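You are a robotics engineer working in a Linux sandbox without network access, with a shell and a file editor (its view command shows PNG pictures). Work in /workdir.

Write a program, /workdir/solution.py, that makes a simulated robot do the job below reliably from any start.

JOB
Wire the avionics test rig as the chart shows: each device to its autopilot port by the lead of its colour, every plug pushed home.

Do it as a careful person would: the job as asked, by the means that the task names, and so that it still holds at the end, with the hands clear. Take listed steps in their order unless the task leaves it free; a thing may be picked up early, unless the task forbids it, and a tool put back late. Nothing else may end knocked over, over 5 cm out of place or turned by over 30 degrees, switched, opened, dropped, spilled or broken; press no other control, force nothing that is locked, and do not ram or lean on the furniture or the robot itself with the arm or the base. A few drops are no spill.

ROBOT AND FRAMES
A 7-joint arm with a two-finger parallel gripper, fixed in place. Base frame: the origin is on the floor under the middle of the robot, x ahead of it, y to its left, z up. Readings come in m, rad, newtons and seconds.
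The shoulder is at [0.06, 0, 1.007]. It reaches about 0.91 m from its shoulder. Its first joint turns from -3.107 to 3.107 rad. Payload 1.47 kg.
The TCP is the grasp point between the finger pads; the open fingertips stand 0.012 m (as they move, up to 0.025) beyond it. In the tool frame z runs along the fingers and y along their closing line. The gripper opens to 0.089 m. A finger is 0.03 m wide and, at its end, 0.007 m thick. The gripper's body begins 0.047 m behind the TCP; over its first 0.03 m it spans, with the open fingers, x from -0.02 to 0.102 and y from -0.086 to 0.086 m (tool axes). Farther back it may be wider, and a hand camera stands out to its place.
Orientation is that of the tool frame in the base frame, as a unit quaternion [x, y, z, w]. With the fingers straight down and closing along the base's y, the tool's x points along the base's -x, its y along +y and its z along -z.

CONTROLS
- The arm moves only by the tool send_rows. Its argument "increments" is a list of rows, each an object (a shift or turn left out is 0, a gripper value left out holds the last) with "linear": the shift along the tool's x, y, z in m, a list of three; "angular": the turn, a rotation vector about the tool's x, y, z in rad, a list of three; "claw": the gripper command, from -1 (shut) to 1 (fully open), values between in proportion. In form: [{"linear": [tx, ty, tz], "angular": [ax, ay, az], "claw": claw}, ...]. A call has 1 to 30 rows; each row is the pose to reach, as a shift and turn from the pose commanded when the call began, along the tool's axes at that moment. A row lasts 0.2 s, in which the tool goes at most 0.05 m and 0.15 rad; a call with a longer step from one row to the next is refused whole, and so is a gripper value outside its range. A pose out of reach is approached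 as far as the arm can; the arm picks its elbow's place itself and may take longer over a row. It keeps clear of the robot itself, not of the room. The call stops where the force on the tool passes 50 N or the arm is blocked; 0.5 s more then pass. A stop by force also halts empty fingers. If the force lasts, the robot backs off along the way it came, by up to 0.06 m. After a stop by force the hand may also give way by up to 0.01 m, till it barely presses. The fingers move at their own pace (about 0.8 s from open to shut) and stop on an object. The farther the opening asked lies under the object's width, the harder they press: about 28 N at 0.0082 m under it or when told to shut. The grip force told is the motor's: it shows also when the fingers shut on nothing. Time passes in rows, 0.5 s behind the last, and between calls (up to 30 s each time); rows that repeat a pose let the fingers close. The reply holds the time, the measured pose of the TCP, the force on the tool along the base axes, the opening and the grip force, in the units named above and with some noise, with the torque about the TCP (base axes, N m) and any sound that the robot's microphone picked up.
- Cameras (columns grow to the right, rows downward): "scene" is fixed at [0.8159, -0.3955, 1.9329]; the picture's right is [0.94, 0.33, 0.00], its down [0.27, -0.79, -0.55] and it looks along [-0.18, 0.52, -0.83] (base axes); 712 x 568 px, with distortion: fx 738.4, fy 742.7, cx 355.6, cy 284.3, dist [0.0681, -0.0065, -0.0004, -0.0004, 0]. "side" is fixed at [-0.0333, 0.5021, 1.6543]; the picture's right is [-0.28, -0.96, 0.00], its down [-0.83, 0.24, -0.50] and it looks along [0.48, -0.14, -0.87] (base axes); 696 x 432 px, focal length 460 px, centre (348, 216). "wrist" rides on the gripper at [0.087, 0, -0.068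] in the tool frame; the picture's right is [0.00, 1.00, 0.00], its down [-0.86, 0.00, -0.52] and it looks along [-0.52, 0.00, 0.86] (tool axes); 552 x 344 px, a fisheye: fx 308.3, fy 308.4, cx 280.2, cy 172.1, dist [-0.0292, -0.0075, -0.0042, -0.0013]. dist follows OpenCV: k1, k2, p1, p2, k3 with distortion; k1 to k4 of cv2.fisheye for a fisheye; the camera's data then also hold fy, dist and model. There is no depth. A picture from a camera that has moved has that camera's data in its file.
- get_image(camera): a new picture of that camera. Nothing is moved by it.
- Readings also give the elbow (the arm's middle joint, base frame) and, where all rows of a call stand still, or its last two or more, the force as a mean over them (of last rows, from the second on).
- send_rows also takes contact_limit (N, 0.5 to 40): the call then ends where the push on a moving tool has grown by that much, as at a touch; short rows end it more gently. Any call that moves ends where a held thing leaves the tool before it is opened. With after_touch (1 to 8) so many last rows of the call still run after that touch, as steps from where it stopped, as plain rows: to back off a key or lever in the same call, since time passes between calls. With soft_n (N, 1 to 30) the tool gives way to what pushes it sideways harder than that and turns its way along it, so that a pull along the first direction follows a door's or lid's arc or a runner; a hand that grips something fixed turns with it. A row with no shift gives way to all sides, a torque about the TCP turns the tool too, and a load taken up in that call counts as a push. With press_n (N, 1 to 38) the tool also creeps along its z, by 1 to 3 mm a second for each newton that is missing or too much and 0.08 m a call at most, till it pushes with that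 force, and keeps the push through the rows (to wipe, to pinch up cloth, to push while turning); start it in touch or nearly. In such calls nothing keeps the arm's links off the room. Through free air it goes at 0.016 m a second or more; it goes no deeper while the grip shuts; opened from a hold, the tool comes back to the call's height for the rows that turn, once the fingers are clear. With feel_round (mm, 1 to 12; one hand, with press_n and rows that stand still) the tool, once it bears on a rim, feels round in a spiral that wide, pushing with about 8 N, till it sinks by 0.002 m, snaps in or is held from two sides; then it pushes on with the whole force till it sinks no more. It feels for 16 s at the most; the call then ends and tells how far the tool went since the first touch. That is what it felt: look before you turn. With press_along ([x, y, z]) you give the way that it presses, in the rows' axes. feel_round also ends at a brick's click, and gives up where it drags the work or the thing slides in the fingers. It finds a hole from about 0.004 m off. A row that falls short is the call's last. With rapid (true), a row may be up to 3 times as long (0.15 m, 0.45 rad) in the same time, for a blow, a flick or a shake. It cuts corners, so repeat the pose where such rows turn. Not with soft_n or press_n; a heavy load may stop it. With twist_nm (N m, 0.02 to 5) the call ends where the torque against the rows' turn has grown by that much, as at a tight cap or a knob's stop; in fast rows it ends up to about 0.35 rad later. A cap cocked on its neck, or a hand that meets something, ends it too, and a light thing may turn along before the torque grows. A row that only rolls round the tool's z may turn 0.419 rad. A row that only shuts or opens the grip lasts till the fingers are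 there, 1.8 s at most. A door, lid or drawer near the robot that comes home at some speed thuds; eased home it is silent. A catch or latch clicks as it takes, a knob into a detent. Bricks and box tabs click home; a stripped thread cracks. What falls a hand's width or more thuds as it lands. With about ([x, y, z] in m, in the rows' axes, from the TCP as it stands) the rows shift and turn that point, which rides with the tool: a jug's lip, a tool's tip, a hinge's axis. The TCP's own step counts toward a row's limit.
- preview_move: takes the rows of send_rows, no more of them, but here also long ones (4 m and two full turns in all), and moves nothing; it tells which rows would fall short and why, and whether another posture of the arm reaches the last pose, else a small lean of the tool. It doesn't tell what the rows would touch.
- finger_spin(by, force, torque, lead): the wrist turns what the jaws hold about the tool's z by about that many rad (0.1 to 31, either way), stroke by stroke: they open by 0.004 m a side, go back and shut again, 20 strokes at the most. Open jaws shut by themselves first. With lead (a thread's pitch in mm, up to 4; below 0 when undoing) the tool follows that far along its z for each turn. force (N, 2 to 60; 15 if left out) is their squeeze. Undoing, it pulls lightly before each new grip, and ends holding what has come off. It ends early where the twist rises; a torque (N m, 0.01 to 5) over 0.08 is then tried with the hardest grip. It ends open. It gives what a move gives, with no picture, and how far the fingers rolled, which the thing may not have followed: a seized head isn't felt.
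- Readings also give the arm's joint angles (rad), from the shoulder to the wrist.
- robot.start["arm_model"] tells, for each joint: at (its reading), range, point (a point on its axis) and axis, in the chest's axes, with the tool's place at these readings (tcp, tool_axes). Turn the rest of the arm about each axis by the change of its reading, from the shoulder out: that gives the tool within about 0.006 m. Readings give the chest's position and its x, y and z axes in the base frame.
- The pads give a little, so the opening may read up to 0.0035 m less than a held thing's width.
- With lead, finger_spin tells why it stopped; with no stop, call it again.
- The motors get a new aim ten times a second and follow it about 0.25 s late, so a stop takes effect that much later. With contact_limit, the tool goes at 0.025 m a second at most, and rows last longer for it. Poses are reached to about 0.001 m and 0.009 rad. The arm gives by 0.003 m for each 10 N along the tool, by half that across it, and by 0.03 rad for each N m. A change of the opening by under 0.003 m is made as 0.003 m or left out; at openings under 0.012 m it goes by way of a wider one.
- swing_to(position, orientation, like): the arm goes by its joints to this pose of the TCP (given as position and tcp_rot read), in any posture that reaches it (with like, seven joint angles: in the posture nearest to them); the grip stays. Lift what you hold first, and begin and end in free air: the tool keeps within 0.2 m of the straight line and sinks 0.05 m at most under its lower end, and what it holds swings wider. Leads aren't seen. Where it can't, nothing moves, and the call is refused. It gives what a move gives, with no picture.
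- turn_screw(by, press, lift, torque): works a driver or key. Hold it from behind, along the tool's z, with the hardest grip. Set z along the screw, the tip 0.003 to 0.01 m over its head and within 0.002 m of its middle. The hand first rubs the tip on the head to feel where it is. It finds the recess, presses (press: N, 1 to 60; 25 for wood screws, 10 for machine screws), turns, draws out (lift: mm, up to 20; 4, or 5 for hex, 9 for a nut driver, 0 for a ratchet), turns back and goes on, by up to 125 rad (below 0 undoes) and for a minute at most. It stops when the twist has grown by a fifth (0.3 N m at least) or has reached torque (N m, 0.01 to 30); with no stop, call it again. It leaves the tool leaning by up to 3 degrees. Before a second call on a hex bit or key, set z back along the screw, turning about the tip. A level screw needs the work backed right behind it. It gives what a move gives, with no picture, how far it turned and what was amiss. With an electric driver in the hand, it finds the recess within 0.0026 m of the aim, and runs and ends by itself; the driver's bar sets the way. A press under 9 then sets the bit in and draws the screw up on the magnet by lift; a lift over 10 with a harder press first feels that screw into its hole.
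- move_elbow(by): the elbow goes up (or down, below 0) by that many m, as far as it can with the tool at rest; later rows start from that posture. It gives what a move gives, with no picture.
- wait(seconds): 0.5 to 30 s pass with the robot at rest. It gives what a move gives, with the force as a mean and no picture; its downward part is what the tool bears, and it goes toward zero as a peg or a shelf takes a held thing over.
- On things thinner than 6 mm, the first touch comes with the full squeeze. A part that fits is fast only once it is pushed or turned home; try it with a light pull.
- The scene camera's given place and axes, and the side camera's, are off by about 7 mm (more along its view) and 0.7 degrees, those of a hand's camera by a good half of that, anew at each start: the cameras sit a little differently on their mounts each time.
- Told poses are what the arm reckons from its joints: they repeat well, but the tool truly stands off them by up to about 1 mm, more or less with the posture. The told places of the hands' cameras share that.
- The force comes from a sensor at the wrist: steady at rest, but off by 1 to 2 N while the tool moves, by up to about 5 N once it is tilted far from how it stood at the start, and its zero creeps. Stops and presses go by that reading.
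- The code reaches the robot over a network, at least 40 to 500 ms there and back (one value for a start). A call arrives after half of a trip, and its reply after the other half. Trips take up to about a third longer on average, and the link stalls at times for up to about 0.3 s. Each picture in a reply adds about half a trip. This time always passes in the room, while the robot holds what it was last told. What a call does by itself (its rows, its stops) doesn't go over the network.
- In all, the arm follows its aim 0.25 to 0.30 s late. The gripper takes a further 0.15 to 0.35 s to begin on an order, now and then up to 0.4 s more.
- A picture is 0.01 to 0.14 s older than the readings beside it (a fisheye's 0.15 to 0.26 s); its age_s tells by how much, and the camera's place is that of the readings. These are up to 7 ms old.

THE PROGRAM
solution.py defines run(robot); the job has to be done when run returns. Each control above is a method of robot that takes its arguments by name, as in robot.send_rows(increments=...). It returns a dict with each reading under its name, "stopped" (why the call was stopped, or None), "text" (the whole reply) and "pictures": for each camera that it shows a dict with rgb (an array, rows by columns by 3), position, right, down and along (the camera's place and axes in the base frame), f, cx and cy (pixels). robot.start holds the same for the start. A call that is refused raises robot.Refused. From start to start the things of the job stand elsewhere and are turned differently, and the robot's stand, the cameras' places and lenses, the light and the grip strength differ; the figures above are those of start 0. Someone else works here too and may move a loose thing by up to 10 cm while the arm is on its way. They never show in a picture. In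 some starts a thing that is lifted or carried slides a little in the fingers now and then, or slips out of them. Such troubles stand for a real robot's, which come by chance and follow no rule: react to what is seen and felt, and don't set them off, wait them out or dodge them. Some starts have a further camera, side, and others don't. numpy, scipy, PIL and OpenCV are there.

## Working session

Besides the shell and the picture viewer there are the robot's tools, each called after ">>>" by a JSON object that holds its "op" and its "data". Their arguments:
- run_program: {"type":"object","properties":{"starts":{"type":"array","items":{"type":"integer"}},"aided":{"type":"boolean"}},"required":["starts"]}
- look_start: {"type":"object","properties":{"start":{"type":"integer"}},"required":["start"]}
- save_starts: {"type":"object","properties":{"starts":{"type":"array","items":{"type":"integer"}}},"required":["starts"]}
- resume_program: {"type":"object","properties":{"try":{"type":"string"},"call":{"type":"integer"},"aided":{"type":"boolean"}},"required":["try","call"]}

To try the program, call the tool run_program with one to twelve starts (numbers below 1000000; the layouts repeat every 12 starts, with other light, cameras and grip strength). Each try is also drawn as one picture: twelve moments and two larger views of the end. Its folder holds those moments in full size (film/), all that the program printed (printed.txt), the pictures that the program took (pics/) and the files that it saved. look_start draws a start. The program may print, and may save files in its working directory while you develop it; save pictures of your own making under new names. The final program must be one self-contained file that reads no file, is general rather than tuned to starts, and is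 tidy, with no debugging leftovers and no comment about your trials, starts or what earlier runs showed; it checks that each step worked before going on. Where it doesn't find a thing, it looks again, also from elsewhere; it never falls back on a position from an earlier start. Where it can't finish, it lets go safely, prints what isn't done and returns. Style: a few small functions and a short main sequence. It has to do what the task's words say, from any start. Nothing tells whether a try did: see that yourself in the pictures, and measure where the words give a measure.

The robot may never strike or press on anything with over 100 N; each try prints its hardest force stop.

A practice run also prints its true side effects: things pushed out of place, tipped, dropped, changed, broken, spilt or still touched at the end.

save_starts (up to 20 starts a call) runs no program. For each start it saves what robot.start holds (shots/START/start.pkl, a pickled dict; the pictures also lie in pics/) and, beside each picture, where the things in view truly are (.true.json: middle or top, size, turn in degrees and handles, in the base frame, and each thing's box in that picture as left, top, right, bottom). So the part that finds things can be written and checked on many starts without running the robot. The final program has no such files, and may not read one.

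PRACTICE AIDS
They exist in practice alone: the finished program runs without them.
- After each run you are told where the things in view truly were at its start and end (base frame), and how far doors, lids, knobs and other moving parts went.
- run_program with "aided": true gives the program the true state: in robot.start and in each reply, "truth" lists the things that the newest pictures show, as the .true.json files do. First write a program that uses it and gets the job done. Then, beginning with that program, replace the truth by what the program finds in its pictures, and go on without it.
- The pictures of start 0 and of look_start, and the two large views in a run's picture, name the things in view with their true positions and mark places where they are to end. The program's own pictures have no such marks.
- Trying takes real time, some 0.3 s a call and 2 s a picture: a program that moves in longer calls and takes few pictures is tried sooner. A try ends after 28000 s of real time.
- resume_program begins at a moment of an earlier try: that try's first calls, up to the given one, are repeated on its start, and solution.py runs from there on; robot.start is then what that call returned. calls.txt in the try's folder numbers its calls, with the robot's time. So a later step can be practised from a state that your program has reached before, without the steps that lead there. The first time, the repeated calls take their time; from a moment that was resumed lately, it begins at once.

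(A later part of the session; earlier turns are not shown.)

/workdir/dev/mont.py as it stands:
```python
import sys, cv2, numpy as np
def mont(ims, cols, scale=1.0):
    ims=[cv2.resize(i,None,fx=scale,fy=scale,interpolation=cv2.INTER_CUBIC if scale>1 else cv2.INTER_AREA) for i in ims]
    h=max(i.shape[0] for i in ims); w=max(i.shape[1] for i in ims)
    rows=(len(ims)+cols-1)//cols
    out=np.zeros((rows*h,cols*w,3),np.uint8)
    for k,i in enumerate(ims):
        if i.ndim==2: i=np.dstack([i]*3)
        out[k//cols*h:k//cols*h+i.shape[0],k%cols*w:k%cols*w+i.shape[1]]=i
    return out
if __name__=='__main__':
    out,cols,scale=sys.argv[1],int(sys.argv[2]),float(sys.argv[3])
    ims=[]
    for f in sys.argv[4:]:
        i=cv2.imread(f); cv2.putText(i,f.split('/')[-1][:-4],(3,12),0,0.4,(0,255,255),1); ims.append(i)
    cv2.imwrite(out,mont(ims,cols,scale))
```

View /workdir/tmp/a.png

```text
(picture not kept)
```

```bash
cd /workdir; cut -c1-200 runs/005_start3/printed.txt | head -60; python3 - <<'E'
import pickle,numpy as np
f,log=pickle.load(open('runs/006_start1/log.pkl','rb'))
for t,r in log:
    if t=='near':
        for x in r['truth']: print({k:v for k,v in x.items() if k!='box'})
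        break
E
```

```text
0 0 pre (array([-0.2, -0.1,  0.8]), [-0.6, 0.4, -0.5], [-0.06, -0.08, -0.04], None, array([ 1.000e-01, -1.460e+01, -1.797e+02]))
   touch (array([ 7.1, -0.3,  0.2]), [-0.9, -0.1, -0.7], [0.04, -0.11, -0.01], None, array([   0.2,  -15.2, -179.9])) True
1 0 pre (array([0. , 1. , 0.1]), [-0.5, -0.2, -0.5], [0.02, -0.07, -0.01], None, array([  -0.3,  -15.1, -179.9]))
   touch (array([8. , 0.6, 0.2]), [0.0, 0.6, -1.0], [-0.07, -0.15, -0.03], None, array([  -0.4,  -14.9, -180. ])) True
2 0 pre (array([-0.2,  2. ,  0. ]), [-0.4, 0.1, -0.8], [-0.02, -0.08, -0.03], None, array([ 1.000e-01, -1.510e+01, -1.799e+02]))
   touch (array([5.1, 1.5, 0. ]), [-0.2, 0.1, -0.1], [-0.01, -0.07, -0.02], None, array([ 1.000e-01, -1.510e+01, -1.799e+02])) True
3 0 pre (array([0.1, 2.5, 0.6]), [0.1, 0.4, -0.5], [-0.07, 0.01, -0.04], None, array([ 1.000e-01, -1.490e+01, -1.799e+02]))
   touch (array([ 5.3,  3.8, -0.7]), [-1.5, -0.2, -0.3], [0.04, -0.12, 0.0], None, array([  0.2, -14.9, 180. ])) True
5 0 pre (array([-0.9,  5.5, -0.6]), [-0.1, 0.2, -0.3], [-0.05, -0.01, -0.03], None, array([ -0.3, -14.9, 179.9]))
   touch (array([ 5.6,  5.2, -1.4]), [-0.8, -0.1, -0.3], [0.02, -0.08, -0.01], None, array([  0.4, -14.5, 180. ])) True
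-1 0 pre (array([-0.6, -1. , -0.2]), [-0.6, 0.1, -0.5], [-0.03, -0.09, -0.03], None, array([  0. , -15.4, 179.6]))
   touch (array([ 6.3, -0.6,  0.1]), [-1.0, 0.2, -0.3], [-0.05, -0.13, -0.03], None, array([-1.000e-01, -1.490e+01,  1.798e+02])) True
-2 0 pre (array([-0.5, -2.5,  0.1]), [-0.8, 0.0, -0.3], [-0.02, -0.11, -0.03], None, array([-1.000e-01, -1.510e+01, -1.797e+02]))
   touch (array([ 5.9, -1.6, -0.1]), [-0.5, 2.3, -0.3], [-0.02, -0.09, 0.02], None, array([  -0. ,  -15.2, -179.6])) True
-3 0 pre (array([-0.2, -3.5,  0.2]), [-0.4, -0.1, -0.7], [0.0, -0.06, -0.02], None, array([  -0. ,  -15.1, -179.9]))
   touch (array([ 5.6, -3.2, -1. ]), [-0.2, 0.2, 0.0], [-0.02, 0.04, -0.03], None, array([  -0. ,  -14.7, -179.9])) True
0 1 pre (array([-0.2, -0.3,  0.8]), [-0.6, 0.0, -0.3], [-0.02, -0.09, -0.02], None, array([  -0. ,  -14.7, -179.9]))
   touch (array([7.7, 0.2, 0.3]), [-1.5, -0.1, -0.6], [0.0, -0.13, -0.02], None, array([ -0.2, -14.8, 179.9])) True
0 2 pre (array([-0.3,  0.5,  2.4]), [-0.7, 0.0, -0.5], [-0.01, -0.11, -0.03], None, array([  -0.3,  -15.1, -179.6]))
   touch (array([6.7, 0.4, 1.3]), [1.2, -0.4, -0.7], [-0.03, -0.05, -0.04], None, array([ -0.2, -14.8, 179.9])) True
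0 3 pre (array([-0.1, -0.3,  2.7]), [-0.9, 0.0, -1.1], [-0.03, -0.15, -0.02], None, array([ 1.00e-01, -1.48e+01,  1.80e+02]))
   touch (array([7.7, 0.4, 2.4]), [-1.4, 0.0, -0.8], [-0.04, -0.06, -0.03], None, array([ 1.000e-01, -1.460e+01,  1.799e+02])) True
0 -1 pre (array([ 0.8,  0. , -1. ]), [-1.0, 0.6, -0.4], [-0.1, -0.13, -0.05], None, array([ 1.000e-01, -1.510e+01,  1.797e+02]))
   touch (array([ 5.7, -0.1, -1.8]), [-1.0, -0.1, -0.7], [0.01, -0.11, -0.01], None, array([ 1.000e-01, -1.480e+01,  1.797e+02])) True
0 -2 pre (array([ 0.3,  0.2, -1.6]), [-0.6, 0.0, -0.5], [-0.02, -0.09, -0.02], None, array([  -0. ,  -14.9, -179.8]))
   touch (array([ 5.6,  0.1, -2.3]), [-1.0, -0.3, -0.7], [0.06, -0.06, -0.01], None, array([ 1.000e-01, -1.480e+01,  1.795e+02])) True
0 -3 pre (array([ 0.8, -0.4, -3.2]), [-0.5, 0.6, -0.7], [-0.11, -0.07, -0.05], None, array([-1.000e-01, -1.480e+01, -1.799e+02]))
   touch (array([ 5.7,  0. , -2.7]), [-1.3, 0.3, -0.3], [-0.02, -0.04, -0.03], None, array([-1.000e-01, -1.480e+01, -1.799e+02])) True
1 (array([ 1.2, -0.7,  0.6]), [-0.55, -0.09, -0.67], [0.01, -0.08, -0.01], None, array([-1.00e-01, -1.53e+01, -1.80e+02]))
2 (array([2.3, 0.1, 0.4]), [-0.47, 0.13, -0.68], [-0.04, -0.07, -0.03], None, array([-1.00e-01, -1.53e+01, -1.80e+02]))
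3 (array([ 3.3, -0.4,  0.3]), [-0.43, -0.02, -0.76], [-0.02, -0.11, -0.02], None, array([-1.00e-01, -1.53e+01, -1.80e+02]))
4 (array([ 4.2, -0.5,  0.3]), [-0.65, 0.14, -0.78], [-0.03, -0.11, -0.03], None, array([-1.00e-01, -1.53e+01, -1.80e+02]))
5 (array([ 5.3, -0.9,  0.3]), [-0.67, 0.13, -0.64], [-0.04, -0.1, -0.03], None, array([-1.00e-01, -1.53e+01, -1.80e+02]))
6 (array([ 6.4, -0.2,  1. ]), [-1.54, -0.04, 1.51], [-0.05, -0.09, -0.04], None, array([-1.00e-01, -1.54e+01, -1.80e+02]))
7 (array([ 6.6, -0.2,  0.9]), [-2.84, 0.38, 3.36], [-0.01, -0.11, -0.02], None, array([  0. , -15.4, 180. ]))
8 (array([ 7.1, -0.3,  1.2]), [-4.36, 0.44, 4.35], [-0.03, -0.14, -0.03], None, array([  0. , -15.4, 180. ]))
9 (array([ 7.3, -0.1,  1.2]), [-5.74, -0.41, 4.99], [-0.06, -0.14, -0.06], None, array([-1.000e-01, -1.530e+01,  1.799e+02]))
10 (array([7.5, 0.2, 1.2]), [-7.42, -0.2, 5.87], [-0.03, -0.16, -0.05], None, array([-1.000e-01, -1.520e+01,  1.799e+02]))
11 (array([8.9, 0.2, 1.3]), [-7.83, 0.06, 6.02], [-0.03, -0.16, -0.03], None, array([  0. , -15.2, 179.9]))
12 (array([9.2, 0.2, 1.3]), [-9.29, 0.03, 6.78], [-0.03, -0.13, -0.04], None, array([  0. , -15.1, 179.9]))
13 (array([9.2, 0.2, 1.3]), [-9.98, -0.02, 7.1], [-0.03, -0.15, -0.04], None, array([  0. , -15.1, 179.9]))
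14 (array([10.2,  0. ,  1.3]), [-11.45, 0.27, 8.03], [-0.01, -0.16, -0.02], None, array([  0. , -15.1, 179.9]))
15 (array([12. ,  0. ,  1.2]), [-10.13, 0.48, 7.63], [-0.08, -0.1, -0.04], None, array([  0. , -15.2, 179.9]))
16 (array([12. ,  0.1,  1.2]), [-10.16, 0.27, 7.26], [-0.07, -0.08, -0.04], None, array([  0. , -15.1, 179.9]))
17 (array([13.8,  0. ,  1.1]), [-9.71, 0.45, 6.82], [-0.08, -0.12, -0.04], 'snap', array([  0. , -15.2, 179.9]))
18 (array([13.8,  0. ,  1.1]), [-12.19, 0.43, 8.11], [-0.07, -0.17, -0.05], None, array([  0. , -15.2, 179.9]))
19 (array([13.9,  0. ,  1.1]), [-14.22, 0.78, 9.08], [-0.06, -0.16, -0.05], None, array([  0. , -15.1, 179.9]))
20 (array([13.9,  0.1,  1.1]), [-18.04, -0.35, 12.6], [-0.05, -0.15, -0.01], None, array([  0. , -15.1, 179.9]))
21 (array([14. ,  0.1,  1.1]), [-18.85, 0.05, 11.37], [-0.1, -0.12, -0.05], None, array([  0. , -14.8, 179.9]))
{'name': 'orange lead', 'centre': [0.748, 0.13, 0.732], 'corners': [[0.626, 0.232, 0.736], [0.87, 0.029, 0.736], [0.87, 0.029, 0.736], [0.626, 0.232, 0.736]], 'top_z': 0.736}
{'name': 'orange plug', 'centre': [0.61, 0.245, 0.736], 'size': [0.016, 0.013, 0.042], 'yaw': 50.0, 'tilt': 90, 'foot_top_z': [0.73, 0.743]}
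{'name': 'orange plug', 'centre': [0.886, 0.016, 0.736], 'size': [0.016, 0.013, 0.042], 'yaw': -130.0, 'tilt': 90, 'foot_top_z': [0.73, 0.743]}
{'name': 'yellow lead', 'centre': [0.669, 0.095, 0.732], 'corners': [[0.562, 0.213, 0.736], [0.776, -0.022, 0.736], [0.776, -0.022, 0.736], [0.562, 0.213, 0.736]], 'top_z': 0.736}
{'name': 'yellow plug', 'centre': [0.549, 0.228, 0.736], 'size': [0.016, 0.013, 0.042], 'yaw': 42.0, 'tilt': 90, 'foot_top_z': [0.73, 0.743]}
{'name': 'yellow plug', 'centre': [0.79, -0.037, 0.736], 'size': [0.016, 0.013, 0.042], 'yaw': -138.0, 'tilt': 90, 'foot_top_z': [0.73, 0.743]}
{'name': 'purple lead', 'centre': [0.616, 0.04, 0.732], 'corners': [[0.495, 0.145, 0.736], [0.736, -0.064, 0.736], [0.736, -0.064, 0.736], [0.495, 0.145, 0.736]], 'top_z': 0.736}
{'name': 'purple plug', 'centre': [0.48, 0.158, 0.736], 'size': [0.016, 0.013, 0.042], 'yaw': 49.0, 'tilt': 90, 'foot_top_z': [0.73, 0.743]}
{'name': 'purple plug', 'centre': [0.751, -0.077, 0.736], 'size': [0.016, 0.013, 0.042], 'yaw': -131.0, 'tilt': 90, 'foot_top_z': [0.73, 0.743]}
{'name': 'white lead', 'centre': [0.334, 0.381, 0.732], 'corners': [[0.222, 0.493, 0.736], [0.447, 0.269, 0.736], [0.447, 0.269, 0.736], [0.222, 0.493, 0.736]], 'top_z': 0.736}
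{'name': 'white plug', 'centre': [0.208, 0.508, 0.736], 'size': [0.016, 0.013, 0.042], 'yaw': 45.0, 'tilt': 90, 'foot_top_z': [0.73, 0.743]}
{'name': 'white plug', 'centre': [0.461, 0.254, 0.736], 'size': [0.016, 0.013, 0.042], 'yaw': -135.0, 'tilt': 90, 'foot_top_z': [0.73, 0.743]}
{'name': 'blue lead', 'centre': [0.295, 0.363, 0.732], 'corners': [[0.181, 0.473, 0.736], [0.41, 0.252, 0.736], [0.41, 0.252, 0.736], [0.181, 0.473, 0.736]], 'top_z': 0.736}
{'name': 'blue plug', 'centre': [0.166, 0.487, 0.736], 'size': [0.016, 0.013, 0.042], 'yaw': 46.0, 'tilt': 90, 'foot_top_z': [0.73, 0.743]}
{'name': 'blue plug', 'centre': [0.424, 0.238, 0.736], 'size': [0.016, 0.013, 0.042], 'yaw': -134.0, 'tilt': 90, 'foot_top_z': [0.73, 0.743]}
{'name': 'green lead', 'centre': [0.453, 0.432, 0.732], 'corners': [[0.553, 0.307, 0.736], [0.553, 0.307, 0.736], [0.354, 0.556, 0.736], [0.354, 0.556, 0.736]], 'top_z': 0.736}
```

```bash
cd /workdir; python3 - <<'E'
import pickle,numpy as np,cv2,sys
sys.path.insert(0,'dev')
from mont import mont
ims=[]
for s in (0,1,2,4,5,6,8,9,10,11):
    f,log=pickle.load(open(f'runs/006_start{s}/log.pkl','rb'))
    h=[r for t,r in log if t=='hover']
    ims.append(h[2]['pictures']['wrist']['rgb'][:,:,::-1].copy())
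f,log=pickle.load(open(f'runs/006_start1/log.pkl','rb'))
ims+=[r['pictures']['wrist']['rgb'][:,:,::-1].copy() for t,r in log if t in('near','turn')]
cv2.imwrite('tmp/a.png',mont(ims,4,0.8))
E
```

```text
(no output)
```

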